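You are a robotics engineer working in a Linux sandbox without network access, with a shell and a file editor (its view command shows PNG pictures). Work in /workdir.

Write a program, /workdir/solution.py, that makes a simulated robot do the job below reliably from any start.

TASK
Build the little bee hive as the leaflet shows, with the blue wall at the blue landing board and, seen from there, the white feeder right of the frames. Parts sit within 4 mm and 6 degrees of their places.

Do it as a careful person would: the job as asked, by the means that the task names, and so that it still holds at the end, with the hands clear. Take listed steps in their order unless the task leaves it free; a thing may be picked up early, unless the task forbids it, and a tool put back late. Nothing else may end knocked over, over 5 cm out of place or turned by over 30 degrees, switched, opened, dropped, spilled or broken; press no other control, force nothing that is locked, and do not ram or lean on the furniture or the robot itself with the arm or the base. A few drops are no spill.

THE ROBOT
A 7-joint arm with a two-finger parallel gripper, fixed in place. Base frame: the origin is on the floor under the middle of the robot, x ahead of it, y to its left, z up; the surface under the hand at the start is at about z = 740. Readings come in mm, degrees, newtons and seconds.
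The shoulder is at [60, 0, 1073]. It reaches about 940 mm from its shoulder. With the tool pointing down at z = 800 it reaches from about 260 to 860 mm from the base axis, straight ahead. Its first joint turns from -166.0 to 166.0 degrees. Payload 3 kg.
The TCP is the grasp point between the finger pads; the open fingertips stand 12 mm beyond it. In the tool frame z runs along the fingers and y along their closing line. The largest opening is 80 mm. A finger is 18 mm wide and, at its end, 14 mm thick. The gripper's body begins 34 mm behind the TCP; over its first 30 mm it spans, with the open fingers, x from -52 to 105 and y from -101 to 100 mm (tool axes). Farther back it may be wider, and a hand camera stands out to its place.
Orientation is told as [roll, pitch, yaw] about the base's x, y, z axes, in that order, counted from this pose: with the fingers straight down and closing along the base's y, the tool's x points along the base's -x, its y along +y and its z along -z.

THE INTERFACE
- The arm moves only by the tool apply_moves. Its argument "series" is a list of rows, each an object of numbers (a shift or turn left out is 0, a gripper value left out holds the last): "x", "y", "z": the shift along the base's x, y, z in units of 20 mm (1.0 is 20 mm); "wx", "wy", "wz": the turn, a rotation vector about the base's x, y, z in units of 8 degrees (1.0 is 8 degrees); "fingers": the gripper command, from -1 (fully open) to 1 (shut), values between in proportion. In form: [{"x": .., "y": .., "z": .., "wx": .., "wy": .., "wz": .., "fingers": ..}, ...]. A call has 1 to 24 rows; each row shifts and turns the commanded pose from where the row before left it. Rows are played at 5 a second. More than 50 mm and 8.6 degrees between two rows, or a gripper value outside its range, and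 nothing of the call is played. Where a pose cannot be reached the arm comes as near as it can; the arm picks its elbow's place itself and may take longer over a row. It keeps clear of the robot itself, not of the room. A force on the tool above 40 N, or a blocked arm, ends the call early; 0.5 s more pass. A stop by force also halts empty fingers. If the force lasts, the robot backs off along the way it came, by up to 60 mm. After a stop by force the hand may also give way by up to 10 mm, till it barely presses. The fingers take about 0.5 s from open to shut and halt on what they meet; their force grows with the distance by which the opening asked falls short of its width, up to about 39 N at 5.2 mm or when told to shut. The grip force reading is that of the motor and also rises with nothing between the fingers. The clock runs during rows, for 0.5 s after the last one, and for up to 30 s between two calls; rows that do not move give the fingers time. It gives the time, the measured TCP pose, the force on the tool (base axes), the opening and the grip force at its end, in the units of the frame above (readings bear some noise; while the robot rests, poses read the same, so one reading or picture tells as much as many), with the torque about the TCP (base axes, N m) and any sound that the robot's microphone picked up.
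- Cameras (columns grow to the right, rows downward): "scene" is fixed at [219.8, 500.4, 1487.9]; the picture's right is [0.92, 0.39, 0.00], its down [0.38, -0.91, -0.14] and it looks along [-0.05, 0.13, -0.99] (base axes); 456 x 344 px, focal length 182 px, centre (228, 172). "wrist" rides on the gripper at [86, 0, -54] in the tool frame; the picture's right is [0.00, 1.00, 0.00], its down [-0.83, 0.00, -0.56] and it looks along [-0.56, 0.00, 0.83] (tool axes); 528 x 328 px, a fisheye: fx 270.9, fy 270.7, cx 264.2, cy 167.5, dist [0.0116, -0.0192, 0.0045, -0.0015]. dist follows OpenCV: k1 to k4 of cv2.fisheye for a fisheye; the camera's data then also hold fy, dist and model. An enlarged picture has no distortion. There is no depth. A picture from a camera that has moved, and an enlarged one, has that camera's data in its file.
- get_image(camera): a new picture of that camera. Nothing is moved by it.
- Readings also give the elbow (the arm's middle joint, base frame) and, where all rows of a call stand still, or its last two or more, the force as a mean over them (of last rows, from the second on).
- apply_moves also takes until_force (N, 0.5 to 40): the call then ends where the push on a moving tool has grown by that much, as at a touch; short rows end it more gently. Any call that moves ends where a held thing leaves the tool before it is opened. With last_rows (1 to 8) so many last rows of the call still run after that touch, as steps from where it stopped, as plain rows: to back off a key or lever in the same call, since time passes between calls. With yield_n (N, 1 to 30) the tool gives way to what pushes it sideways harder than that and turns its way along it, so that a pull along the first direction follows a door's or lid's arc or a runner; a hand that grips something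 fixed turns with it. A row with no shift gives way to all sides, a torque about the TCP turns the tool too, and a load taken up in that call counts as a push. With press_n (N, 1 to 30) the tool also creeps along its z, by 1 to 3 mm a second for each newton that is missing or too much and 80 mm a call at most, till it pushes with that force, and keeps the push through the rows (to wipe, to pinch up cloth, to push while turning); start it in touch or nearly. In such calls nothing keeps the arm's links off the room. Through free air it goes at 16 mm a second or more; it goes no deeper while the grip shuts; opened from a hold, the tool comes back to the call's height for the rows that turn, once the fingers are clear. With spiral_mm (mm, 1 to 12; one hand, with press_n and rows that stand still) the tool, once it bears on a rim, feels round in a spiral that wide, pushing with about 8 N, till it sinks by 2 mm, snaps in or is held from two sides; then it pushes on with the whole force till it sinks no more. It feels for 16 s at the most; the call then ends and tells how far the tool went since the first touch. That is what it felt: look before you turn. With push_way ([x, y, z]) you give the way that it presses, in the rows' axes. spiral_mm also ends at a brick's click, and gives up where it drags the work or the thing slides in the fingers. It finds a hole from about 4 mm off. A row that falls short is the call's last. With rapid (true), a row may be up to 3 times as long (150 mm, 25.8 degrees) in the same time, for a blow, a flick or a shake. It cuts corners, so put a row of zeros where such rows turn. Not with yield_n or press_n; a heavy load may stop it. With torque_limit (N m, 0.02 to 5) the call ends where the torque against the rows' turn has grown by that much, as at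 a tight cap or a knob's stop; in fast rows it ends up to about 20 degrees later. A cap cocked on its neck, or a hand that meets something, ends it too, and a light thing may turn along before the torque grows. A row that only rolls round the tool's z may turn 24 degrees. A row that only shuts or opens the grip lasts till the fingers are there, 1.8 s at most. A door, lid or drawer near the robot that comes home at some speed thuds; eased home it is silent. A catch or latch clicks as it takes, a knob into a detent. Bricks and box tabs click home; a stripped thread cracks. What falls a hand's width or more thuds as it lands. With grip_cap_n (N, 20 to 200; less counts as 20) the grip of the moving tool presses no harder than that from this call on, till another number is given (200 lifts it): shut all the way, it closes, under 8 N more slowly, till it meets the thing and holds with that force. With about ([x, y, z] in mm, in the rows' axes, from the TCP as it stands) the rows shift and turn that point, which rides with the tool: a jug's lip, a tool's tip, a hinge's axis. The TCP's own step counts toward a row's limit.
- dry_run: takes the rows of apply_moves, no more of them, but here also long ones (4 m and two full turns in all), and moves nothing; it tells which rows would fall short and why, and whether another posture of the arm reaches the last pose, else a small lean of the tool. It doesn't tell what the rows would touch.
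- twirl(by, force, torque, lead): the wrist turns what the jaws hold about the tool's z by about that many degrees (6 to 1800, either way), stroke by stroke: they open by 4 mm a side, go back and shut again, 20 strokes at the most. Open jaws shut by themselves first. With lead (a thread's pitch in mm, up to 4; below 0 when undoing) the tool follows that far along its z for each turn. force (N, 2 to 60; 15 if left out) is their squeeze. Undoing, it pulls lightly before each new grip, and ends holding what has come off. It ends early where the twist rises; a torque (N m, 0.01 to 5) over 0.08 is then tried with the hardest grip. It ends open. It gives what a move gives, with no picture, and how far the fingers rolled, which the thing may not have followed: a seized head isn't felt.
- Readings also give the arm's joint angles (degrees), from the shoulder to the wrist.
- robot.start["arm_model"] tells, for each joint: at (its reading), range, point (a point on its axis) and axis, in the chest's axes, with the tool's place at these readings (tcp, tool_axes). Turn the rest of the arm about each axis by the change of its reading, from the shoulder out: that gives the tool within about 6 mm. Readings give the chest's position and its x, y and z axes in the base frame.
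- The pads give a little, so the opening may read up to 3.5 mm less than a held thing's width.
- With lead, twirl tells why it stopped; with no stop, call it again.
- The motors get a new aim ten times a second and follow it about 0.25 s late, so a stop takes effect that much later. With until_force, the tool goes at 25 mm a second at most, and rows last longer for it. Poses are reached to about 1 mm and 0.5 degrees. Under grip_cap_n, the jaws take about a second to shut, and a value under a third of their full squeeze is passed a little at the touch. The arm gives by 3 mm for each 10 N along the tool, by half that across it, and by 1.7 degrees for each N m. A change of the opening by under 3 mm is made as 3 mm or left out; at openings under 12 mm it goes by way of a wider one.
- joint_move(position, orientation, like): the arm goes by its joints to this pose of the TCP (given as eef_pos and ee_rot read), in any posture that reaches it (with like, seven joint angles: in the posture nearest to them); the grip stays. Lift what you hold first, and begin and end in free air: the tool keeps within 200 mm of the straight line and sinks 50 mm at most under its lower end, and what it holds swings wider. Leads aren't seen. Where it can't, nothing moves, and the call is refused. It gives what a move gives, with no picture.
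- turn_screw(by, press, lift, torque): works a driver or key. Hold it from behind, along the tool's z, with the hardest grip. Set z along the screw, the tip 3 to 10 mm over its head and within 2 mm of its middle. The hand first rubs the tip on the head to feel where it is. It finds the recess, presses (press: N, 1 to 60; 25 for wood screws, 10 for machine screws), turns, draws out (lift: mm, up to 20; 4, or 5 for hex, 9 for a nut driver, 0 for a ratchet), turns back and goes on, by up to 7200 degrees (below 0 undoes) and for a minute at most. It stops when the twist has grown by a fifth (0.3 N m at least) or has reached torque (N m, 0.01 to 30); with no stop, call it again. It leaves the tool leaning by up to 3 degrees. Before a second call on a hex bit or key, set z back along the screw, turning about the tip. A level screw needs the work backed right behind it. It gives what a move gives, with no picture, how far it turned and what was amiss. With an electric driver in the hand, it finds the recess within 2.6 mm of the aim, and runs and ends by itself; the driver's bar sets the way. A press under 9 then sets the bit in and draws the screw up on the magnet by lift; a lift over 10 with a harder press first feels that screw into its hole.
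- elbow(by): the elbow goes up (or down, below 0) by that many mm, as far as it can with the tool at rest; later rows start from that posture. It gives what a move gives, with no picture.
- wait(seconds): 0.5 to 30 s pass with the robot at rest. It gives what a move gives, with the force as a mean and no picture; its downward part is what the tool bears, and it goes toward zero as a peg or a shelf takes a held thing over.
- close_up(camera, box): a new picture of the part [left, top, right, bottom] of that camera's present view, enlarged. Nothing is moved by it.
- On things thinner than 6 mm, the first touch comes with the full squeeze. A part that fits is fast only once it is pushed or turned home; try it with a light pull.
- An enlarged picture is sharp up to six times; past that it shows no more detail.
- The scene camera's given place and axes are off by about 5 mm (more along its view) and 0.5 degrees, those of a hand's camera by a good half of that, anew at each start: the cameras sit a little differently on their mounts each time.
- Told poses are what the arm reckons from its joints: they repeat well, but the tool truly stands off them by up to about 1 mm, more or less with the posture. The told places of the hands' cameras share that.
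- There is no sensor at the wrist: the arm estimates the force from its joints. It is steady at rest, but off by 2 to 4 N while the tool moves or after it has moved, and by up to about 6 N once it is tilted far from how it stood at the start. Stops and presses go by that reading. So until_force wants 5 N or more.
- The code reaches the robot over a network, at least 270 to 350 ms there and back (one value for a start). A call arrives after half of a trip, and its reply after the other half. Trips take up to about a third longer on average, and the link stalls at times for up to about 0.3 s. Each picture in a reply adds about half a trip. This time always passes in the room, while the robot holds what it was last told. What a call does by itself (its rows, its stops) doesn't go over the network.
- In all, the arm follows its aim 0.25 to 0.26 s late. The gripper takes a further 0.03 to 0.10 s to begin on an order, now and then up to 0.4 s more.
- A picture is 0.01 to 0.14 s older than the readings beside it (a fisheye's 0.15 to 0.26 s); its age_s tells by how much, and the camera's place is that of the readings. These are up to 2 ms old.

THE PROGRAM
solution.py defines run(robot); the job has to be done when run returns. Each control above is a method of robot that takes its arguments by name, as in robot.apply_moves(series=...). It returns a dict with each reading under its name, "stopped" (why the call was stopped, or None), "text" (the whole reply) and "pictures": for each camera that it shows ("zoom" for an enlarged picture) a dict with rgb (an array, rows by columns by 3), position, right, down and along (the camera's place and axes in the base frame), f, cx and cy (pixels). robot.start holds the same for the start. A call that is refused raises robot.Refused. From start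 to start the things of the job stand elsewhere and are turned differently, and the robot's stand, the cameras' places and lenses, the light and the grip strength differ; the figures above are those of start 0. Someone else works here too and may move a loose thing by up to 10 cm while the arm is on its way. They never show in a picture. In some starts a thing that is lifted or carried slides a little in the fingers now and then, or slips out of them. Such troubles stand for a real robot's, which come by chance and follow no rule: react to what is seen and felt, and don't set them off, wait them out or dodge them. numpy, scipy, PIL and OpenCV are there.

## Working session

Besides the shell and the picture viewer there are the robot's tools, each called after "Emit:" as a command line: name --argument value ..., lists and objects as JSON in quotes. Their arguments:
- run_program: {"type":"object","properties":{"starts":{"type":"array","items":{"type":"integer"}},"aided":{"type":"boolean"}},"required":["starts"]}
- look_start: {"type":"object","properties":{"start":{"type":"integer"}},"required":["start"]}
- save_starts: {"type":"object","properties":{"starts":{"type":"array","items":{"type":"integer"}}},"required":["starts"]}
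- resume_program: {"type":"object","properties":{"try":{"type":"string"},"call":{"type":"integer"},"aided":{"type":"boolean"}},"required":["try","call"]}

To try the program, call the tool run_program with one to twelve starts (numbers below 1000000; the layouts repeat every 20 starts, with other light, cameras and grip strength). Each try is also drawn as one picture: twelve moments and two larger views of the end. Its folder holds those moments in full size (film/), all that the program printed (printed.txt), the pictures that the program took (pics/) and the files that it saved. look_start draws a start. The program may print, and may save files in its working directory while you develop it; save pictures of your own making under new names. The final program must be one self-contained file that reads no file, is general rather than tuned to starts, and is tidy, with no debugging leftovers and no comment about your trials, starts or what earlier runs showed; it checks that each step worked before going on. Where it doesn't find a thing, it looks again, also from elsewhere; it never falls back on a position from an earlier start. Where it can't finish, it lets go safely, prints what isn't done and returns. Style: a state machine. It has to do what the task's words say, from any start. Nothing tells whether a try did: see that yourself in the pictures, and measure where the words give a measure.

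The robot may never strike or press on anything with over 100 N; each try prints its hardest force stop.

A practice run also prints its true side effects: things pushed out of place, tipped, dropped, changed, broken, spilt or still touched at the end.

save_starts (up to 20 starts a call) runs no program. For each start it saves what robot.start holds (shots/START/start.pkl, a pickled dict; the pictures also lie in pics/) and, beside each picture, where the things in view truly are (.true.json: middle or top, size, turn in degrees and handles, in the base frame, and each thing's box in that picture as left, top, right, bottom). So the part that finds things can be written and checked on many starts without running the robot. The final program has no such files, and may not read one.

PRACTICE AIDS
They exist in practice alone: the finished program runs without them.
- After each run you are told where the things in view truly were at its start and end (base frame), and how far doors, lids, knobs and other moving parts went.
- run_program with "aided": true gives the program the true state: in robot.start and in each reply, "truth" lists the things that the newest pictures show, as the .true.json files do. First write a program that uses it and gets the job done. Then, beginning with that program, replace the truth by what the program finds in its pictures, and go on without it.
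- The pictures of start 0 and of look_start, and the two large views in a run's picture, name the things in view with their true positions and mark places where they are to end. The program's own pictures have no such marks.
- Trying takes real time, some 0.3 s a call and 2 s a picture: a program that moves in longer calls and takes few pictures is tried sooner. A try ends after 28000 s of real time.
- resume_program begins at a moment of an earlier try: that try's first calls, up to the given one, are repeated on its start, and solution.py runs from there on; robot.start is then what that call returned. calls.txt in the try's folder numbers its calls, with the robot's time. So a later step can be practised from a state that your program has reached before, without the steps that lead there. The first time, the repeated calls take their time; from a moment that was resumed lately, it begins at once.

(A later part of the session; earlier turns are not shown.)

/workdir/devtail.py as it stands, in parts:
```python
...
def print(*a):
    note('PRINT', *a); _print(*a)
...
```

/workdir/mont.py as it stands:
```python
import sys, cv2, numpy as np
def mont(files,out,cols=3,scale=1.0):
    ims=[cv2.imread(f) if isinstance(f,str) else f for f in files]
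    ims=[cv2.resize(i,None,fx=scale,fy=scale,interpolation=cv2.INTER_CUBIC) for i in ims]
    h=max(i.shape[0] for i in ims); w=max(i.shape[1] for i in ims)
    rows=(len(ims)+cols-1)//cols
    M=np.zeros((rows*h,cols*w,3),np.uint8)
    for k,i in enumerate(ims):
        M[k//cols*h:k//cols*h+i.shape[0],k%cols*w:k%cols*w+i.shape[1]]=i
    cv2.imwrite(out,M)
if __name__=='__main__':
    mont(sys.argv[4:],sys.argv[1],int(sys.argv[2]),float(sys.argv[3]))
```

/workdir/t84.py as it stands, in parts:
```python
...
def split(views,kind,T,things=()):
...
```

```bash
cd /workdir && sed -n 520,720p runs/055_start237/calls.txt | awk '{printf "%s:%s:%s  ", $1,$2,$4} END{print ""}'; ls runs/055_start237/pics | sed -n 150,260p | tr '\n' ' '; cat fv.py; cat src/b_kit.py
```

```text
520:915.7:apply_moves  521:916.1:close_up  522:918.1:apply_moves  523:918.5:close_up  524:920.1:apply_moves  525:923.0:apply_moves  526:924.2:apply_moves  527:925.6:apply_moves  528:926.9:apply_moves  529:928.7:apply_moves  530:930.3:apply_moves  531:932.8:apply_moves  532:934.9:joint_move  533:935.3:dry_run  534:936.8:apply_moves  535:937.2:close_up  536:939.0:apply_moves  537:939.4:close_up  538:941.0:apply_moves  539:942.3:apply_moves  540:943.8:apply_moves  541:945.6:apply_moves  542:948.6:apply_moves  543:949.8:apply_moves  544:951.4:apply_moves  545:952.8:apply_moves  546:954.1:apply_moves  547:954.5:close_up  548:955.9:apply_moves  549:959.5:joint_move  550:959.9:close_up  551:962.8:joint_move  552:963.1:close_up  553:967.7:joint_move  554:968.1:close_up  555:971.0:joint_move  556:971.4:close_up  557:976.1:joint_move  558:976.5:dry_run  559:978.0:apply_moves  560:978.4:close_up  561:980.5:apply_moves  562:980.9:close_up  563:982.5:apply_moves  564:985.4:apply_moves  565:986.6:apply_moves  566:987.9:apply_moves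  567:989.2:apply_moves  568:990.5:apply_moves  569:992.2:apply_moves  570:994.2:apply_moves  571:995.3:apply_moves  572:996.8:apply_moves  573:998.9:joint_move  574:999.3:close_up  575:1002.2:joint_move  576:1002.6:close_up  577:1007.3:joint_move  578:1007.6:close_up  579:1011.7:joint_move  580:1012.0:close_up  581:1034.4:joint_move  582:1034.8:dry_run  583:1036.3:apply_moves  584:1036.6:close_up  585:1038.8:apply_moves  586:1039.2:close_up  587:1040.8:apply_moves  588:1043.7:apply_moves  589:1045.0:apply_moves  590:1046.3:apply_moves  591:1047.7:apply_moves  592:1049.5:apply_moves  593:1051.2:apply_moves  594:1053.8:apply_moves  595:1058.4:joint_move  596:1058.7:dry_run  597:1060.4:apply_moves  598:1060.7:close_up  599:1063.6:apply_moves  600:1064.0:close_up  601:1065.6:apply_moves  602:1066.9:apply_moves  603:1068.2:apply_moves  604:1071.9:apply_moves  605:1073.0:apply_moves  606:1075.1:apply_moves  607:1076.2:apply_moves  608:1077.7:apply_moves  609:1080.0:apply_moves  610:1081.3:apply_moves  611:1082.3:apply_moves  612:1083.8:apply_moves  613:1089.1:joint_move  614:1089.5:close_up  615:1092.4:joint_move  616:1092.8:close_up  617:1097.4:joint_move  618:1097.8:close_up  619:1100.8:joint_move  620:1101.1:close_up  621:1106.2:joint_move  622:1107.8:joint_move  623:1110.0:joint_move  624:1110.4:dry_run  625:1111.9:apply_moves  626:1112.3:close_up  627:1114.5:apply_moves  628:1114.9:close_up  629:1116.5:apply_moves  630:1119.1:apply_moves  631:1120.4:apply_moves  632:1121.7:apply_moves  633:1123.0:apply_moves  634:1124.3:apply_moves  635:1125.9:apply_moves  636:1128.6:apply_moves  637:1131.4:joint_move  638:1133.6:joint_move  639:1134.0:dry_run  640:1135.8:apply_moves  641:1136.1:close_up  642:1138.8:apply_moves  643:1140.9:apply_moves  644:1142.4:apply_moves  645:1145.1:joint_move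  646:1145.5:close_up  647:1148.5:joint_move  648:1148.9:close_up  649:1153.6:joint_move  650:1153.9:close_up  651:1158.0:joint_move  652:1158.3:close_up  653:1179.0:joint_move  654:1179.3:dry_run  655:1180.8:apply_moves  656:1181.2:close_up  657:1183.4:apply_moves  658:1183.8:close_up  659:1185.4:apply_moves  660:1188.1:apply_moves  661:1189.4:apply_moves  662:1190.7:apply_moves  663:1191.9:apply_moves  664:1193.7:apply_moves  665:1195.5:apply_moves  666:1198.2:apply_moves  667:1199.9:joint_move  668:1200.3:dry_run  669:1202.0:apply_moves  670:1202.4:close_up  671:1205.2:apply_moves  672:1205.6:close_up  673:1207.4:apply_moves  674:1208.7:apply_moves  675:1210.0:apply_moves  676:1213.7:apply_moves  677:1214.7:apply_moves  678:1217.4:apply_moves  679:1218.7:apply_moves  680:1220.2:apply_moves  681:1222.5:apply_moves  682:1223.8:apply_moves  683:1224.8:apply_moves  684:1226.1:apply_moves  685:1228.1:joint_move  686:1228.5:close_up  687:1231.4:joint_move  688:1231.8:close_up  689:1236.3:joint_move  690:1236.7:close_up  691:1239.7:joint_move  692:1240.0:close_up  693:1257.8:joint_move  694:1258.2:dry_run  695:1259.7:apply_moves  696:1260.0:close_up  697:1262.2:apply_moves  698:1262.6:close_up  699:1264.5:apply_moves  700:1267.2:apply_moves  701:1268.5:apply_moves  702:1269.8:apply_moves  703:1271.2:apply_moves  704:1272.9:apply_moves  705:1274.7:apply_moves  706:1277.1:apply_moves  707:1278.6:apply_moves  708:1281.6:joint_move  709:1282.0:close_up  710:1284.9:joint_move  711:1285.3:close_up  712:1290.0:joint_move  713:1290.3:close_up  714:1293.4:joint_move  715:1293.7:close_up  716:1297.6:joint_move  717:1298.0:close_up  718:1301.0:joint_move  719:1301.3:close_up  720:1306.0:joint_move  
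340_zoom.png 345_zoom.json 345_zoom.png 353_zoom.json 353_zoom.png 357_zoom.json 357_zoom.png 359_zoom.json 359_zoom.png 374_zoom.json 374_zoom.png 376_zoom.json 376_zoom.png 388_zoom.json 388_zoom.png 391_zoom.json 391_zoom.png 405_zoom.json 405_zoom.png 411_zoom.json 411_zoom.png 413_zoom.json 413_zoom.png 423_zoom.json 423_zoom.png 425_zoom.json 425_zoom.png 437_zoom.json 437_zoom.png 441_zoom.json 441_zoom.png 443_zoom.json 443_zoom.png 456_zoom.json 456_zoom.png 458_zoom.json 458_zoom.png 469_zoom.json 469_zoom.png 474_zoom.json 474_zoom.png 476_zoom.json 476_zoom.png 488_zoom.json 488_zoom.png 490_zoom.json 490_zoom.png 502_zoom.json 502_zoom.png 506_zoom.json 506_zoom.png 508_zoom.json 508_zoom.png 520_zoom.json 520_zoom.png 522_zoom.json 522_zoom.png 534_zoom.json 534_zoom.png 538_zoom.json 538_zoom.png 540_zoom.json 540_zoom.png 552_zoom.json 552_zoom.png 554_zoom.json 554_zoom.png 566_zoom.json 566_zoom.png 570_zoom.json 570_zoom.png 572_zoom.json 572_zoom.png 584_zoom.json 584_zoom.png 587_zoom.json 587_zoom.png 597_zoom.json 597_zoom.png 600_zoom.json 600_zoom.png 602_zoom.json 602_zoom.png 604_zoom.json 604_zoom.png 606_zoom.json 606_zoom.png 610_zoom.json 610_zoom.png 612_zoom.json 612_zoom.png 625_zoom.json 625_zoom.png 627_zoom.json 627_zoom.png 629_zoom.json 629_zoom.png 631_zoom.json 631_zoom.png 635_zoom.json 635_zoom.png 637_zoom.json 637_zoom.png 650_zoom.json 650_zoom.png 652_zoom.json 652_zoom.png 666_zoom.json 666_zoom.png 668_zoom.json 668_zoom.png # fv.py RUN 'range of zoom pictures' cols w : montage of a final run's own pictures
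import sys,glob,cv2,numpy as np
from mont import mont
d=sorted(glob.glob(f'/workdir/runs/{sys.argv[1]}*'))[0]
F=sorted(glob.glob(d+'/pics/*_zoom.png'),key=lambda f:int(f.split('/')[-1].split('_')[0])); print(len(F))
w=int(sys.argv[4]); ims=[]
for i in eval(sys.argv[2]):
    if i>=len(F): break
    im=cv2.imread(F[i]); im=cv2.resize(im,(w,w*3//4),interpolation=cv2.INTER_AREA); cv2.putText(im,f"{i} c{F[i].split('/')[-1].split('_')[0]}",(3,12),0,0.45,(0,255,255),1); ims.append(im)
mont(ims,'pics/m.png',int(sys.argv[3]),1.0)


# ---------------------------------------------------------------- the kit and the hand

TABLE = 740.0
PIXEL_CENTRE = 0.5
BOARD = 24.0                          # thickness of the floor board and of the low racks
WALL_HEIGHT = 105.0
FRONT, BACK, SIDE = -51.0, 81.0, 100.0   # lines of the posts on the floor board; the landing board is at -y
MIDDLE = (FRONT + BACK) / 2
NOTCHES = (-72.0, -36.0, 0.0, 36.0, 72.0)
RIM = BOARD + WALL_HEIGHT
LUG = 11.4                            # thickness of the lugs of frames and feeder
CROWN_TOP = 22.0
PLUG_STEM, PLUG_TOP = 16.0, 30.0
RIDGE = 89.0
ROOF_SEAT = RIM - 10


def prism(outline, half, axis):
    """A convex outline, drawn out by half to both sides along x (axis 0) or y (axis 1)."""
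    return np.array([np.insert(np.array(p, float), axis, side) for p in outline for side in (-half, half)])


def notched_wall(entrance):
    def tooth(a, b):
        top = a + 2.4 * (a > -93), b - 2.4 * (b < 93)
        return prism([(a, 93), (b, 93), (a, 100), (b, 100), (top[0], WALL_HEIGHT), (top[1], WALL_HEIGHT)], 4.5, 1)

    ends = [-93.4] + [x + side for x in NOTCHES for side in (-10.3, 10.3)] + [93.4]
    feet = [box(-93.4, -23.5, -4.5, 4.5, 0, 13), box(23.5, 93.4, -4.5, 4.5, 0, 13)] if entrance else []
    return Shape([slab(93.4, 4.5, 13 * entrance, 93), *feet, *(tooth(a, b) for a, b in zip(ends[::2], ends[1::2]))])


def tongue(side):
    return np.vstack([box(7 * side, 23 * side, 0, 8, 0, 12), box(7 * side, 20.8 * side, 8, 11, 0, 9.8)])


FLOOR = Shape([slab(118, 99, 0, BOARD)],
              [rectangle(x - 7, x + 7, y - 7, y + 7, BOARD) for x in (-SIDE, SIDE) for y in (FRONT, BACK)]
              + [rectangle(-75, 75, -99, -73, BOARD)])
POST = Shape([box(-6, 13, -6, 13, 0, 105), box(-13, -5, -13, -5, 0, 105), box(-13, -6, 5, 13, 0, 105),
              box(5, 13, -13, -6, 0, 105), np.vstack([slab(6.6, 6.6, -15, 0), slab(4, 4, -18, -15)])], step=1.5)
END_WALL = Shape([np.vstack([slab(59.5, 4.5, 2.4, WALL_HEIGHT - 2.4), slab(57.4, 2.3, 0, WALL_HEIGHT)])], step=1.5)
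BACK_WALL = notched_wall(False)
BLUE_WALL = notched_wall(True)
BLOCK = Shape([box(-28, 28, -12, 0, 7, 24), box(-28, -7, -12, 0, 0, 7), box(7, 28, -12, 0, 0, 7),
               tongue(-1), tongue(1)], step=1.0)
FRAME = Shape([slab(76, 10, -LUG, 0), slab(55, 7, -92, -LUG)], step=1.5)
FEEDER = Shape([slab(55, 13, -87.5, 0), slab(76, 10, -LUG, 0)], [rectangle(-52.5, 52.5, -10, 10, 0)], step=1.5)
CROWN = Shape([slab(113, 79, 0, 6.7), np.vstack([ring(21, 6.7), ring(21, CROWN_TOP)])], [ring(14, CROWN_TOP)])
PLUG = Shape([np.vstack([ring(16, PLUG_STEM), ring(16, PLUG_TOP - 1), ring(15, PLUG_TOP)]),
              np.vstack([ring(10.5, 0), ring(12, 5), ring(12, PLUG_STEM)])], step=1.0)
ROOF = Shape([prism([(0, 68), (0, 75), (side * 98, 29), (side * 98, 35.5)], 130, 0) for side in (-1, 1)]
             + [slab(130, 11, 68, RIDGE), prism([(-88, 0), (88, 0), (-88, 33), (88, 33), (0, 68)], 122.5, 0)])
TABLE_TOP = Shape([slab(2000, 2000, -50, 0)], step=2000), pose(z=TABLE)

# The hand's frame has its origin at the TCP, z back along the fingers, y along their closing line
# and x away from the camera, so that its roll, pitch and yaw are those of the readings.
HAND = Shape([np.vstack([slab(17, 100, 36, 36), slab(22, 104, 48, 48), slab(32, 104, 112, 112)]),
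              box(28, 52, -18, 18, 52, 92),
              prism([(-98, 50), (-112, 69), (-92, 86), (-77, 66)], 14, 1),
              prism([(-82, 70), (-90, 82), (-28, 112), (-28, 98)], 7, 1),
              np.vstack([ring(46, 105, 8), ring(85, 125, 8), ring(85, 165, 8)])], step=8.0)
FINGER = Shape([box(-9, 9, 0, 14, -12, 11),
                np.vstack([box(-9, 9, 5, 14, 9, 9), box(-10.5, 10.5, 14, 27, 30, 40)])], step=3.0)


def fingers(hand, gap):
    return [(FINGER, hand @ pose(yaw=side) @ pose(y=gap / 2)) for side in (0, 180)]


def outfit(hand, gap, load=()):
    """The hand, its fingers and its load, which is a list of (shape, pose in the hand)."""
    return [(HAND, hand), *fingers(hand, gap), *((shape, hand @ T) for shape, T in load)]


def clearance(group, others, enough=40.0):
    """The least distance between two lists of (shape, pose), or enough if it is more."""
    least = enough
    for a, A in group:
        for b, B in others:
            T = inv(B) @ A
            if np.linalg.norm(apply(T, a.centre) - b.centre) - a.radius - b.radius < least:
                least = min(least, b.gap_to(apply(T, a.points), least), a.gap_to(apply(inv(T), b.points), least))
    return least
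```

```bash
cd /workdir && cat src/d_arm.py src/e_move.py
```

```text
# ---------------------------------------------------------------- the arm's joints

def spin(axis, angles):
    """Rotation matrices about one axis."""
    return Rotation.from_rotvec(np.multiply.outer(angles, axis), degrees=True).as_matrix()


def turned(R, v):
    return np.einsum("...ij,...j->...i", R, v)


def swing(axis, a, b):
    """The angles about the axis that turn the vectors a towards the vectors b."""
    return np.degrees(np.arctan2(np.cross(a, b) @ axis, np.sum(a * b, axis=-1) - (a @ axis) * (b @ axis)))


def double_swing(outer, inner, a, b, side):
    """The angles about two square axes that turn a into b, and where that can be done."""
    rest = np.sum(b * b, axis=-1) - (b @ outer) ** 2 - (a @ inner) ** 2
    between = (np.multiply.outer(b @ outer, outer) + np.multiply.outer(a @ inner, inner)
               + np.multiply.outer(side * np.sqrt(np.maximum(rest, 0)), np.cross(outer, inner)))
    return swing(outer, between, b), swing(inner, a, between), rest >= 0


class Kinematics:
    """The arm's seven joints in closed form, from the model that the robot gives at the start."""

    def __init__(self, start):
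        model, chest = start["arm_model"], np.array(start["chest position"], float)
        self.zero = np.array(model["at"], float)
        self.low, self.high = np.array(model["range"], float).T
        self.points = np.array(model["point"]) + chest
        self.axes = unit(np.array(model["axis"], float))
        self.hand = np.eye(4)
        self.hand[:3, :3] = Rotation.from_matrix(np.array(model["tool_axes"]).T * [-1, 1, -1]).as_matrix()
        self.hand[:3, 3] = model["tcp"] + chest
        self.shoulder, self.elbow, self.wrist = self.points[[0, 3, 4]]

    def forward(self, q):
        """The hand's pose, and a point on each joint's axis."""
        T, points = np.eye(4), []
        for point, axis, angle in zip(self.points, self.axes, q - self.zero):
            points.append(apply(T, point))
            T[:3, :3] = T[:3, :3] @ spin(axis, angle)
            T[:3, 3] = points[-1] - T[:3, :3] @ point
        return T @ self.hand, np.array(points)

    def solutions(self, hand):
        """Rows of joint angles that give this pose of the hand, for all angles of the last joint."""
        a = self.axes
        last, wrist_side, shoulder_side = (g.ravel() for g in np.meshgrid(
            np.arange(self.low[6], self.high[6], 2.0) - self.zero[6], (-1, 1), (-1, 1)))
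        G = hand @ inv(self.hand)
        R = G[:3, :3] @ spin(a[6], -last)
        reach = self.shoulder - apply(G, self.points[6]) - turned(R, self.wrist - self.points[6])
        upper, fore = self.shoulder - self.elbow, self.wrist - self.elbow
        cos = (upper @ upper + fore @ fore - np.sum(reach ** 2, axis=1)) / 2 / np.sqrt((upper @ upper) * (fore @ fore))
        opening = swing(a[3], fore, upper)
        bend = opening - np.sign(opening) * np.degrees(np.arccos(np.clip(cos, -1, 1)))
        t6, t5, wrist_ok = double_swing(a[5], a[4], turned(spin(a[3], -bend), upper) - fore,
                                        turned(R.transpose(0, 2, 1), reach), wrist_side)
        R = R @ spin(a[5], t6) @ spin(a[4], t5) @ spin(a[3], -bend)
        t1, t2, shoulder_ok = double_swing(a[0], a[1], np.tile(a[2], (len(R), 1)), R @ a[2], shoulder_side)
        t3 = swing(a[2], a[3], turned(spin(a[1], -t2) @ spin(a[0], -t1) @ R, a[3]))
        middle = (self.low + self.high) / 2
        q = wrap(np.c_[t1, t2, t3, bend, -t5, -t6, last] + self.zero - middle) + middle
        return q[(np.abs(cos) < 1) & wrist_ok & shoulder_ok & np.all((q > self.low + 2) & (q < self.high - 2), axis=1)]

    def cost(self, q):
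        """Small for an upright elbow, a plain wrist and joints far from the ends of their ranges."""
        zone = np.array([25, 25, 25, 14, 25, 25, 20])
        low = self.low + [0, 0, 0, 24, 0, 0, 0]    # the elbow is straight before its range ends
        strain = np.maximum(1 - np.minimum(self.high - q, q - low) / zone, 0)
        return 4 * np.sum(strain ** 2, axis=-1) + (q[..., 2] / 70) ** 2 + (q[..., 4] / 110) ** 2

    def follow(self, path):
        """The easiest way through a list of hand poses: its cost and the joint angles at each pose."""
        costs, chains = None, None
        for T in path:
            q = self.solutions(T)
            if len(q) == 0:
                return np.inf, None
            if chains is None:
                costs, chains = self.cost(q), q[:, None]
                continue
            jump = np.abs(q[:, None] - chains[None, :, -1]).max(2)
            total = np.maximum(costs, self.cost(q)[:, None]) + (jump / 60) ** 4
            costs, chains = total.min(1), np.concatenate([chains[total.argmin(1)], q[:, None]], axis=1)
        return costs.min(), chains[costs.argmin()]

    def legs(self, start, end, corners, splits=3):
        """Postures that lead from start to end so that the hand, with these corners, neither sinks nor swings wide."""
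        def place(q):
            return self.forward(q)[0][:3, 3]

        def lows(q):
            T = self.forward(q)[0]
            return np.array([T[2, 3], apply(T, corners)[:, 2].min()])

        way, level = np.linspace(start, end, 9), np.minimum(lows(start), lows(end))
        places = np.array([place(q) for q in way])
        radii = np.linalg.norm(places[:, :2], axis=1)
        swerve = np.linalg.norm(places - np.linspace(places[0], places[-1], 9), axis=1).max()
        if not splits or (swerve < 180 and radii.min() > min(radii[0], radii[-1], 340) - 40
                          and all((level - lows(q)).max() < 35 for q in way)):
            return [end]
        middle = way[4]
        aim = unit(unit(places[0, :2]) + unit(places[-1, :2])) * np.clip((radii[0] + radii[-1]) / 2, 400, 600)
        for _ in range(10):
            here = place(middle)
            lever = np.array([place(middle + step) - here for step in np.eye(7)]).T
            lack = np.r_[aim - here[:2], (level - lows(middle)).max() + 10]
            step = lever.T @ np.linalg.solve(lever @ lever.T + np.eye(3), lack)
            middle = np.clip(middle + step * min(1, 15 / (np.abs(step).max() + 1e-9)), self.low + 5, self.high - 5)
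        return self.legs(start, middle, corners, splits - 1) + self.legs(middle, end, corners, splits - 1)

    def azimuth(self, point):
        return np.degrees(np.arctan2(point[1] - self.shoulder[1], point[0] - self.shoulder[0]))


# ---------------------------------------------------------------- moving and looking

class Trouble(Exception):
    """A step did not work."""


class Arm:
    """The robot's controls, in terms of poses of the hand."""

    def __init__(self, robot):
        self.robot = robot
        self.reading = robot.start
        self.kinematics = Kinematics(robot.start)
        self.lens = robot.start["pictures"]["wrist"]
        self.mount, self.sag, self.gains = np.eye(4), 0.0, 1.0
        self.camera = inv(self.hand) @ View(self.lens).told
        self.opening = self.gap

    @property
    def hand(self):
        return shifted(pose(*self.reading["eef_pos"], *self.reading["ee_rot"][::-1]), -self.sag * UP)

    @property
    def joints(self):
        return np.array(self.reading["joint angles"], float)

    @property
    def gap(self):
        return float(self.reading["finger_gap"])

    @staticmethod
    def rows(start, end, stride, twist):
        shift, turn = end[:3, 3] - start[:3, 3], turn_between(start, end)
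        count = max(1, int(np.ceil(max(np.linalg.norm(shift) / stride, np.linalg.norm(turn) / twist))))
        row = np.r_[shift / 20, turn / 8] / count
        return [dict(zip(("x", "y", "z", "wx", "wy", "wz"), map(float, row)))] * count

    def play(self, rows, **options):
        """Plays the rows and tells whether they were stopped."""
        for first in range(0, len(rows), 24):
            self.reading = self.robot.apply_moves(series=rows[first:first + 24], **options)
            if self.reading["stopped"]:
                return True
        return False

    def glide(self, target, stride=35.0, **options):
        """Goes straight to the target, by stride mm a row, and tells whether something stopped it."""
        return self.play(self.rows(self.hand, target, stride, 7.0), **options)

    def follow(self, path, stride=35.0):
        """Goes through free air along a list of poses."""
        rows = [row for a, b in zip([self.hand] + path, path) for row in self.rows(a, b, stride, 7.0)]
        if self.play(rows + [{"x": 0.0}]):
            raise Trouble(f"the arm was stopped: {self.reading['stopped']}")
        if self.off(path[-1])[0] > 12:
            raise Trouble("the arm fell short")

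    def off(self, target):
        return np.linalg.norm(target[:3, 3] - self.hand[:3, 3]), np.linalg.norm(turn_between(self.hand, target))

    def settle(self, target):
        """Takes out what the arm stands off a target in free air."""
        for _ in range(3):
            shift, turn = self.off(target)
            if shift < 0.35 and turn < 0.2:
                break
            self.play(self.rows(self.hand, target, 20.0, 5.0) + [{"x": 0.0}])

    def can_follow(self, path):
        rows = [row for a, b in zip([self.hand] + path, path) for row in self.rows(a, b, 60.0, 60.0)]
        return "fall short" not in self.robot.dry_run(series=rows[:24])["text"]

    def jump(self, target, like):
        """Goes by the joints to the target, and tells whether the robot did so."""
        angles = Rotation.from_matrix(target[:3, :3]).as_euler("xyz", degrees=True)
        try:
            self.reading = self.robot.joint_move(position=(target[:3, 3] + self.sag * UP).tolist(),
                                                 orientation=angles.tolist(), like=like.tolist())
        except self.robot.Refused as refusal:
            note("refused", str(refusal), self.hand[:3, 3], self.joints, target[:3, 3], angles, like)
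            return False
        if self.reading["stopped"]:
            raise Trouble(f"the arm was stopped: {self.reading['stopped']}")
        return self.off(target)[0] < 10

    def cross(self, target, like, load):
        """Goes through free air to a far target, by the joints or else straight, and tells whether it got there."""
        corners = np.vstack([apply(T, shape.corners) for shape, T in outfit(np.eye(4), self.gap, load)])
        for q in self.kinematics.legs(self.joints, like, corners)[:-1]:
            note("leg", q)
            self.jump(self.kinematics.forward(q)[0], q)
        if not (self.jump(target, like) or self.jump(target, self.joints)) and self.can_follow([target]):
            self.follow([target])
        return self.off(target)[0] < 12

    def open_to(self, opening):
        self.opening = float(np.clip(opening, 0, 80))
        self.play([{"fingers": 1 - self.opening / 40}])

    def viewpoint(self, point, distance, yaw, pitch):
        """The pose of the hand from which its camera looks straight at the point."""
        T = pose(yaw=yaw, pitch=pitch)
        return shifted(T, point - apply(T @ self.camera, distance * UP))

    def shoot(self, points=None):
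        """A picture of the hand's camera: a wide one, or one that just takes in the points."""
        middle, size = np.array([self.lens["cx"], self.lens["cy"]]), np.array(self.lens["rgb"].shape[1::-1])
        low, high = middle - self.lens["f"] * np.array([[0.72, 0.44], [-0.72, -0.44]])
        if points is not None:
            p = apply(inv(self.hand @ self.camera), points)
            angle = np.arctan2(np.linalg.norm(p[:, :2], axis=1, keepdims=True), p[:, 2:])
            uv = middle + unit(p[:, :2]) * angle * self.lens["f"]
            low = np.clip(uv.min(0) - 15, 0, size - 90)
            high = np.clip(uv.max(0) + 15, low + 90, size)
        picture = self.robot.close_up(camera="wrist", box=[*map(int, low), *map(int, high)])["pictures"]["zoom"]
        view = View(picture, self.mount, self.sag, self.gains)
        view.ride(view.T @ inv(self.camera @ self.mount), self.gap)
        return view
```

```bash
cd /workdir && python - <<'E'
import glob
F=sorted(glob.glob('runs/055_start237/pics/*_zoom.png'),key=lambda f:int(f.split('/')[-1].split('_')[0]))
print([(i,int(f.split('/')[-1].split('_')[0])) for i,f in enumerate(F) if 100<i<165])
E
python fv.py 055_start237 'range(107,155)' 8 240
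```

```text
[(101, 538), (102, 540), (103, 552), (104, 554), (105, 566), (106, 570), (107, 572), (108, 584), (109, 587), (110, 597), (111, 600), (112, 602), (113, 604), (114, 606), (115, 610), (116, 612), (117, 625), (118, 627), (119, 629), (120, 631), (121, 635), (122, 637), (123, 650), (124, 652), (125, 666), (126, 668), (127, 670), (128, 673), (129, 679), (130, 681), (131, 694), (132, 699), (133, 701), (134, 703), (135, 705), (136, 710), (137, 712), (138, 724), (139, 726), (140, 740), (141, 742), (142, 744), (143, 746), (144, 751), (145, 753), (146, 764), (147, 766), (148, 768), (149, 770), (150, 772), (151, 774), (152, 776), (153, 778), (154, 780), (155, 782), (156, 785), (157, 787), (158, 789), (159, 791), (160, 793), (161, 795), (162, 797), (163, 799), (164, 801)]
252
```

View /workdir/pics/m.png

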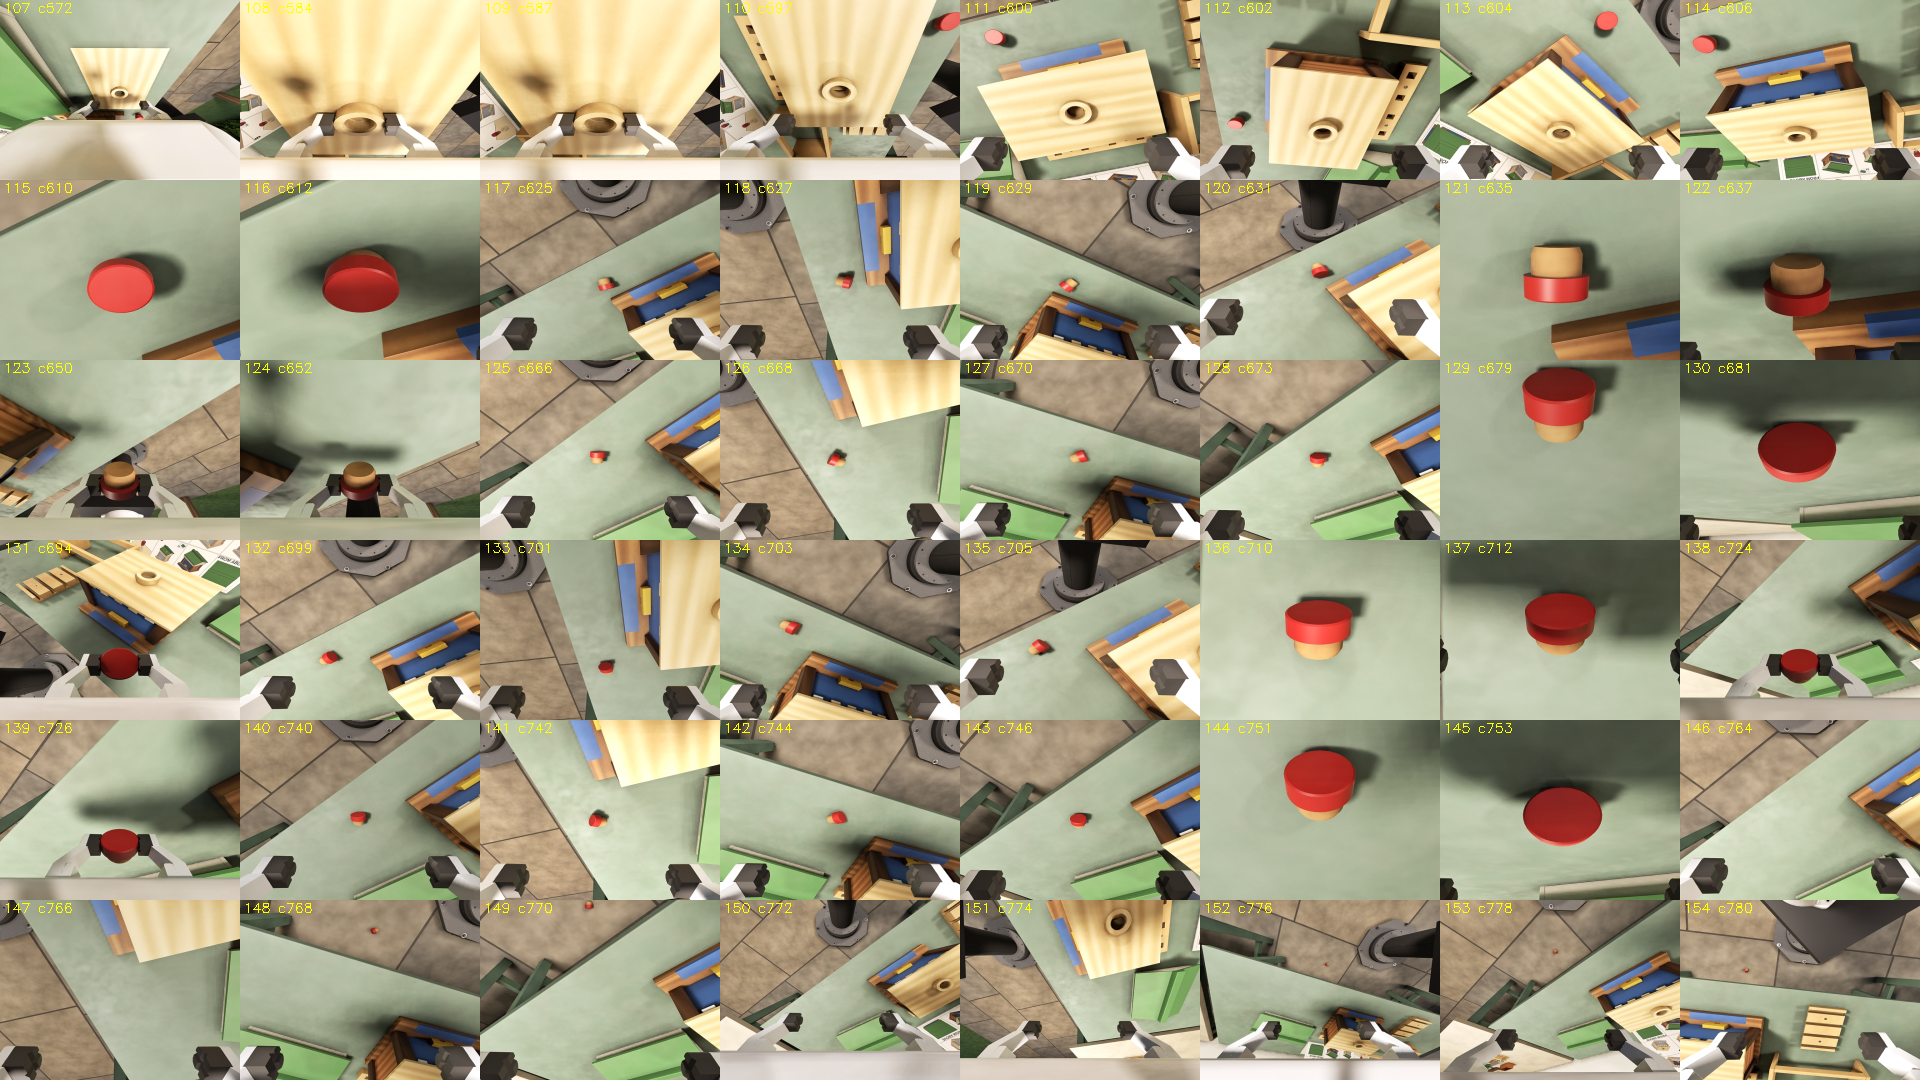

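```bash
cd /workdir && cat src/g_plan.py
```

```text
# ---------------------------------------------------------------- the leaflet's steps, and ways to do them

# A grip is the hand's pose in the part's frame. A step's seats are poses on the floor board, and the part goes
# in along `way` by `depth`. Handles are grips that only serve to move a part about. Its lies are the angles
# of roll at which it may be set on the table; from some of them it tips over to the one before.
Grip = namedtuple("Grip", "cost hand width")
Step = namedtuple("Step", "kind grips seats depth way handles lies", defaults=[-UP, [], ()])
Route = namedtuple("Route", "cost path joints")
Pick = namedtuple("Pick", "cost grip opening route")
Place = namedtuple("Place", "cost goal drop route")
Plan = namedtuple("Plan", "purpose pick place")
BUILD, SET_DOWN, SLIDE, DRAG, NUDGE = "build", "set down", "slide", "drag", "nudge"
HANGING = (FRAME_KIND, FEEDER_KIND)
STEEPEST = 66.0    # the most that the hand is leaned


def grips(shape, width, places, yaws, pitches, backs=(0,)):
    """Grips at (cost, x, y, z) places, or so far back from them, with the hand's body clear of the part."""
    every = [Grip(cost + abs(pitch) / 25 + back / 10, pose(x, y, z, yaw, pitch) @ pose(z=back), width)
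             for (cost, x, y, z), yaw, pitch, back in itertools.product(places, yaws, pitches, backs)]
    return sorted((g for g in every if clearance([(HAND, g.hand)], [(shape, np.eye(4))], 5) > 3), key=lambda g: g.cost)


def both_ways(x, y, z, yaw):
    return [pose(x, y, z, yaw), pose(x, y, z, yaw + 180)]


def leaflet_steps():
    leans, steep = (0, 15, -15, 28, -28), (45, -45, 57, -57, 35, -35)
    halves, across, quarters = (0, 180), (90, -90), (0, 90, 180, 270)

    post_grips = (grips(POST, 26, [(0, 0, 0, 92)], quarters, leans)
                  + grips(POST, 26, [(1, 0, 0, 88), (2, 0, 0, 60)], quarters, steep, [6]))
    post_handles = grips(POST, 26, [(abs(z - 52) / 18, 0, 0, z) for z in (8, 28, 52, 76, 97)], quarters,
                         [side * pitch for pitch in (70, 90, 105, 120, 135, 145) for side in (-1, 1)], [3])

    def post(x, y, yaw):
        return Step(POST_KIND, post_grips, [pose(x, y, BOARD, yaw)], 18, handles=post_handles, lies=[90])

    def wall(kind, z, seats, teeth=(-18, 18, -54, 54)):
        places = [(abs(x) / 25 + up / 8, x, 0, z + up) for x in (0, -30, 30) for up in (0, 5)]
        by_tooth = grips(kind.shape, 15.4, [(abs(x) / 25, x, 0, 92) for x in teeth], across, (45, -45), [17])
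        return Step(kind, grips(kind.shape, 9, places, halves, (0, 15, -15, 30, 40, 50)), seats, WALL_HEIGHT,
                    handles=by_tooth)

    def hanging(kind, width, x, lies=()):
        """Leaning back brings the camera too near a lug to measure well, so those grips cost more."""
        places = np.array([(0, 0, 0, -6), (1, 0, 0, 3), (1.5, 0, 0, 5), (4, -35, 0, 0), (4, 35, 0, 0)])
        every = (grips(kind.shape, width, places, halves, (0, 15, 28))
                 + grips(kind.shape, width, places + [3, 0, 0, 0], halves, (-15, -28)))
        return Step(kind, sorted(every, key=lambda grip: grip.cost), both_ways(x, MIDDLE, RIM - 0.6, 90), 92, lies=lies)

    block_grips = [grip for z, yaw, pitches in ((18, -90, (30, 38, 46)), (21, -90, [27]), (18, 90, [-39]))
                   for grip in grips(BLOCK, 56, [((z - 18) / 5, 0, -16.5, z)], [yaw], pitches)]
    block_handles = (grips(BLOCK, 56, [(0, 0, -4, 17)], across, leans)
                     + grips(BLOCK, 12, [(1, 0, -6, 26)], halves, leans)
                     + grips(BLOCK, 56, [(2, 0, -5, 12)], across, range(-180, 180, 15), (7, 14))
                     + [Grip(12, pose(0, 4.5, 12, roll=-90) @ pose(yaw=yaw, pitch=pitch), 24)
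                        for yaw in halves for pitch in leans + (42, -42)])
    plug_handles = (grips(PLUG, 32, [(0, 0, 0, 27)], range(0, 360, 15), (40, 52, -40))
                    + grips(PLUG, 32, [(0, 0, 0, 23)], across, steep + across, [3])
                    + grips(PLUG, 23, [(0, 0, 0, 2)], across, (135, -135, 150, -150), [1]))
    ridge = [(abs(x) / 20, x, 0, 85.5) for x in (0, -15, 15)]
    askew = [Grip(0, pose(x, -3 * side, 89.5, roll=20 * side) @ pose(yaw=yaw, pitch=pitch), 25) for pitch, x, side, yaw
             in itertools.product((0, 12, -12, 24, -24), (-50, 50, -85, 85, -115, 115), (-1, 1), halves)]
    return [
        post(-SIDE, BACK, 90), post(SIDE, BACK, 0), post(SIDE, FRONT, 270), post(-SIDE, FRONT, 180),
        wall(BACK_KIND, 86, both_ways(0, BACK, BOARD, 0)),
        *(wall(END_KIND, 94, both_ways(x, MIDDLE, BOARD, 90), teeth=()) for x in (-SIDE, SIDE)),
        wall(BLUE_KIND, 86, both_ways(0, FRONT, BOARD, 0)),
        Step(BLOCK_KIND, sorted(block_grips, key=lambda grip: grip.cost), [pose(0, FRONT - 4.5, BOARD)], 11,
             np.array([0.0, 1.0, 0.0]), block_handles, (0, 25, 90, 125, 180)),
        *(hanging(FRAME_KIND, 20, x) for x in NOTCHES[:4]),
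        hanging(FEEDER_KIND, 26, NOTCHES[4], [0]),
        Step(CROWN_KIND, grips(CROWN, 42, [(0, 0, 0, 21.5)], range(0, 360, 30), (0, -10, -20)),
             both_ways(0, MIDDLE, RIM, 0), 0, lies=[0]),
        Step(PLUG_KIND, grips(PLUG, 32, [(0, 0, 0, 30)], range(0, 360, 15), leans),
             [pose(0, MIDDLE, RIM + CROWN_TOP - PLUG_STEM, yaw) for yaw in quarters], PLUG_STEM,
             handles=plug_handles, lies=(0, 20, 90, 115)),
        Step(ROOF_KIND, grips(ROOF, 22, ridge, halves, leans), both_ways(0, MIDDLE, ROOF_SEAT, 0), 25,
             handles=askew, lies=[0]),
    ]


def racks(found):
    """The racks, as (shape, pose), from the (kind, pose) of the parts that stand in them."""
    def racked(*kinds):
        return [T for kind, T in found if kind in kinds and abs(T[2, 3] - kind.rests[0][2, 3]) < 3 and tilt_of(T) < 5]

    out = []
    for poses, half_x, half_y in ((racked(POST_KIND), 21, 21), (racked(END_KIND, BACK_KIND, BLUE_KIND), 47, 26)):
        if poses:
            corners = np.vstack([apply(T, slab(half_x, half_y, 0, 1)) for T in poses])[:, :2]
            corners = np.vstack([np.insert(corners, 2, z, axis=1) for z in (TABLE, TABLE + BOARD)])
            out.append((Shape([corners], step=8.0), np.eye(4)))
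    hanging = racked(*HANGING)
    if hanging:
        across = [apply(inv(hanging[0]), T[:3, 3])[1] for T in hanging]
        spares = range(1 + (len(hanging) < 5))
        boards = [end + side * (26.5 + 47 * spare) for end, side in ((min(across), -1), (max(across), 1))
                  for spare in spares]
        solids = [box(-68, 68, y - 5.5, y + 5.5, -101, -LUG) for y in boards]
        solids += [box(57 * side, 68 * side, min(boards), max(boards), -25, -LUG) for side in (-1, 1)]
        out.append((Shape(solids, step=5.0), hanging[0]))
    return out


class Planner:
    """Chooses grips and straight ways among the things on the table."""

    def __init__(self, kinematics, parts, fixtures, skyline):
        self.kinematics, self.parts, self.skyline = kinematics, parts, skyline
        self.things = [TABLE_TOP, *parts, *fixtures]

    def room(self, hand, gap, load=()):
        return clearance(outfit(hand, gap, load), self.things, 12.0)

    def fits(self, hand, gap, margin):
        """Whether the fingers have this margin at a pose, and the hand's body a wider one."""
        return (clearance(fingers(hand, gap), self.things, 5.0) >= margin
                and clearance([(HAND, hand)], self.things, 10.0) >= 6)

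    def opening(self, hand, width, spares=(18, 10, 6), margin=1.5):
        """The widest opening around a part of this width for which there is room, or None."""
        return next((width + spare for spare in spares if self.fits(hand, width + spare, margin)), None)

    def route(self, start, gap, load=()):
        """A way from the poses in start straight up, and on to where the hand and its load can travel."""
        hand = start[-1]
        rise = self.skyline - heights(outfit(hand, gap, load))[0]
        outward = (hand[:3, 3] - self.kinematics.shoulder) * [1, 1, 0]
        radius = np.linalg.norm(outward)
        top = shifted(hand, (np.clip(radius, 370, 660) / radius - 1) * outward + max(rise + 60, 90) * UP)
        for lift in (max(rise + 15, 60), 90, 45):
            clear = shifted(hand, lift * UP)
            cost, joints = self.kinematics.follow([*start, between(hand, clear, 0.33), between(hand, clear, 0.67),
                                                   clear, between(clear, top, 0.5), top])
            if cost < 7 and all(self.room(between(clear, top, k), gap, load) >= 10 for k in np.linspace(0, 1, 6)):
                return Route(cost + max(tilt_of(hand) - 46, 0) / 8, [*start, clear, top], joints[-1])
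        return None

    def pick(self, step, grip, T):
        """The way to take a part at pose T with this grip, or None."""
        hand = T @ grip.hand
        opening = tilt_of(hand) < STEEPEST and self.opening(hand, grip.width)
        route = opening and self.route([hand], opening, [(step.kind.shape, inv(grip.hand))])
        return Pick(grip.cost + route.cost + (grip.width + 18 - opening) / 8, grip, opening, route) if route else None

    def place(self, step, width, held, goals):
        """The easiest way to bring a held part to one of the goals, or None. It may be let go a little above it."""
        places = []
        for goal in goals:
            hand = goal @ inv(held)
            drops = range(22 if step.kind in HANGING and goal[2, 3] > TABLE + 95 else 1)
            drop = next((h for h in drops if tilt_of(hand) < STEEPEST and self.fits(shifted(hand, h * UP), width, 0.8)),
                        None)
            if drop is not None:
                start, tight = [shifted(hand, drop * UP)], 0
                if step.way[2] == 0:
                    start.append(shifted(hand, -25 * goal[:3, :3] @ step.way + 8 * UP))
                    tight = max(8 - clearance([(HAND, start[-1])], self.things, 8.0), 0)
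                route = tight < 7 and self.route(start, width, [(step.kind.shape, held)])
                if route:
                    places.append(Place(route.cost + drop / 4 + tight / 2, goal, drop, route))
        return min(places, key=lambda place: place.cost, default=None)

    def plan(self, step, T, seats, banned=()):
        """The easiest way to take the part at pose T and bring it to one of the seats, or None."""
        best, least = None, np.inf
        for grip in step.grips:
            if least <= grip.cost + 0.15:
                break
            pick = not any(grip is g for g in banned) and self.pick(step, grip, T)
            place = pick and self.place(step, grip.width, inv(grip.hand), seats)
            if place and pick.cost + place.cost < least:
                best, least = Plan(BUILD, pick, place), pick.cost + place.cost
        return best

    def set_down(self, step, T, seats, berths, banned=()):
        """A plan to move the part at pose T to a berth where it is more upright or easier to take, or None."""
        def lie(U):
            return round((tilt_of(U) if U[2, 1] > -0.3 else 360 - tilt_of(U)) / 90 + 0.3)

        def rank(U):
            leans = [round(tilt_of(g.hand)) for g in every[:150]
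                     if tilt_of(U @ g.hand) < 50 and self.fits(U @ g.hand, g.width + 10, 1.5)]
            return lie(U), min(leans, default=180), -len(leans)

        every = step.handles + step.grips
        picks = [self.pick(step, grip, T) for grip in every if not any(grip is g for g in banned)]
        picks, best, least = sorted(filter(None, picks), key=lambda pick: pick.cost), None, rank(T)
        for goal, rest in berths if picks else ():
            if lie(rest) > least[0] or clearance([(step.kind.shape, shifted(goal, 4 * UP))], self.parts, 3.0) < 3:
                continue
            for pick in [pick for pick in picks if tilt_of(goal @ pick.grip.hand) < STEEPEST][:8]:
                place = self.place(step._replace(way=-UP), pick.grip.width, inv(pick.grip.hand), [goal])
                if place:
                    if self.plan(step, rest, seats):
                        return Plan(SET_DOWN, pick, place)
                    if rank(rest) < least:
                        best, least = Plan(SET_DOWN, pick, place), rank(rest)
                    break
        return best

    def shove(self, purpose, grip, opening, hands, goal):
        """The plan that moves the hand, with a part under it, through these poses, or None."""
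        if all(self.fits(hand, opening, 1.5) for hand in hands):
            there, away = self.route(hands[::-1], opening), self.route(hands, opening)
            if there and away:
                return Plan(purpose, Pick(there.cost, grip, opening, there._replace(path=there.path[-3:])),
                            Place(away.cost, goal, 0, away))
        return None

    def slide(self, step, T, seats, ground, banned=()):
        """A plan to slide the part at pose T over the ground to where it is easy to take, or None."""
        shape = step.kind.shape
        easy = step._replace(grips=[grip for grip in step.grips if tilt_of(T @ grip.hand) < 50][:8])
        handles = [(grip, self.opening(T @ grip.hand, grip.width)) for grip in step.handles
                   if not any(grip is g for g in banned) and len(self.kinematics.solutions(T @ grip.hand))]
        handles = [(grip, opening) for grip, opening in handles if opening and tilt_of(T @ grip.hand) < 55][:60]
        shifts = np.vstack([[0, 0, 0], *(ring(radius, 0, 12) for radius in (45, 90, 135, 180))])
        moves = [(x, y, turn) for x, y, _ in shifts for turn in (range(-150, 151, 30) if step.kind.period else [0])
                 if not (x or y) or ground.distance(T[None, :3, 3] + [x, y, 0])[0] < -shape.radius / 3]
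        for move in sorted(moves, key=lambda m: np.hypot(*m[:2]) + abs(m[2]) * shape.radius / 50) if handles else ():
            way = [slid(T, k * np.array(move)) for k in np.linspace(0, 1, 8)]
            if (any(clearance([(shape, U)], self.things[1:], 10.0) < min(k + 1, 8) for k, U in enumerate(way[1:]))
                    or not any(self.fits(way[-1] @ g.hand, g.width + 22, 2.0) for g in easy.grips)):
                continue
            then = self.plan(easy, way[-1], seats)
            for grip, opening in handles if then and then.pick.route.cost < 2.5 else ():
                plan = self.shove(SLIDE, grip, opening, [U @ grip.hand for U in way], way[-1])
                if plan:
                    return plan
        return None

    def drag(self, step, T, ground):
        """A plan to drag a hemmed-in part at pose T aside, under a fingertip's edge, or None."""
        shape = step.kind.shape
        plumb = apply(T, shape.centre) + np.outer(np.arange(100, -100, -0.5), UP)
        top = plumb[np.argmax(shape.distance(apply(inv(T), plumb)) < 0)]
        level = np.argsort(np.abs(T[2, :3]))[0]
        heading = np.degrees(np.arctan2(T[1, level], T[0, level]))
        tight = max(clearance([(shape, T)], self.things[1:], 2.0) - 1, -1.5)
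        barred = [g for g in step.grips + step.handles if tilt_of(T @ g.hand) < 50 and not self.pick(step, g, T)]
        for radius, direction in itertools.product((15, 30, 50, 80), range(0, 360, 45)):
            shifts = np.outer(np.linspace(0, radius, 6), pose(yaw=heading + direction)[:3, 0])
            goal = shifted(T, shifts[-1])
            if (ground.distance(goal[None, :3, 3])[0] > max(ground.distance(T[None, :3, 3])[0], 0)
                    or any(clearance([(shape, shifted(T, by))], self.things[1:], 2.0) < tight for by in shifts[1:])
                    or not any(self.fits(goal @ g.hand, g.width + 14, 1.5) and self.pick(step, g, goal)
                               for g in barred)):
                continue
            for pitch, turn in itertools.product((0, 25, -25), range(0, 360, 45)):
                hand = pose(*top, heading + turn, pitch, 8) @ pose(-9 * np.sign(pitch), 14, 12)
                plan = self.shove(DRAG, Grip(0, inv(T) @ hand, 0), 0, [shifted(hand, shift) for shift in shifts], goal)
                if plan:
                    return plan
        return None

    def nudge(self, shape, T, seat):
        """A plan to push a part that hangs off centre at pose T along its notches, by a lug's end, or None."""
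        along, *across = apply(inv(seat), T[:3, 3])
        plans = []
        for beside, (yaw, half) in itertools.product((0, -6, 6), ((0, 9), (180, 9), (90, 14), (270, 14))):
            home = shape.corners[:, 0].max() + half
            hands = [seat @ pose(np.sign(along) * (home + back), beside, 3, yaw) for back in (16, 8, 0)]
            plans.append(np.hypot(*across) < 3.5 and self.shove(NUDGE, Grip(0, inv(T) @ hands[0], 0), 0, hands, seat))
        return min(filter(None, plans), key=lambda plan: plan.pick.cost, default=None)
```

```bash
cd /workdir && python fv.py 055_start237 '[116,123,124,130,131,137,138,139,145]' 3 560
```

```text
252
```

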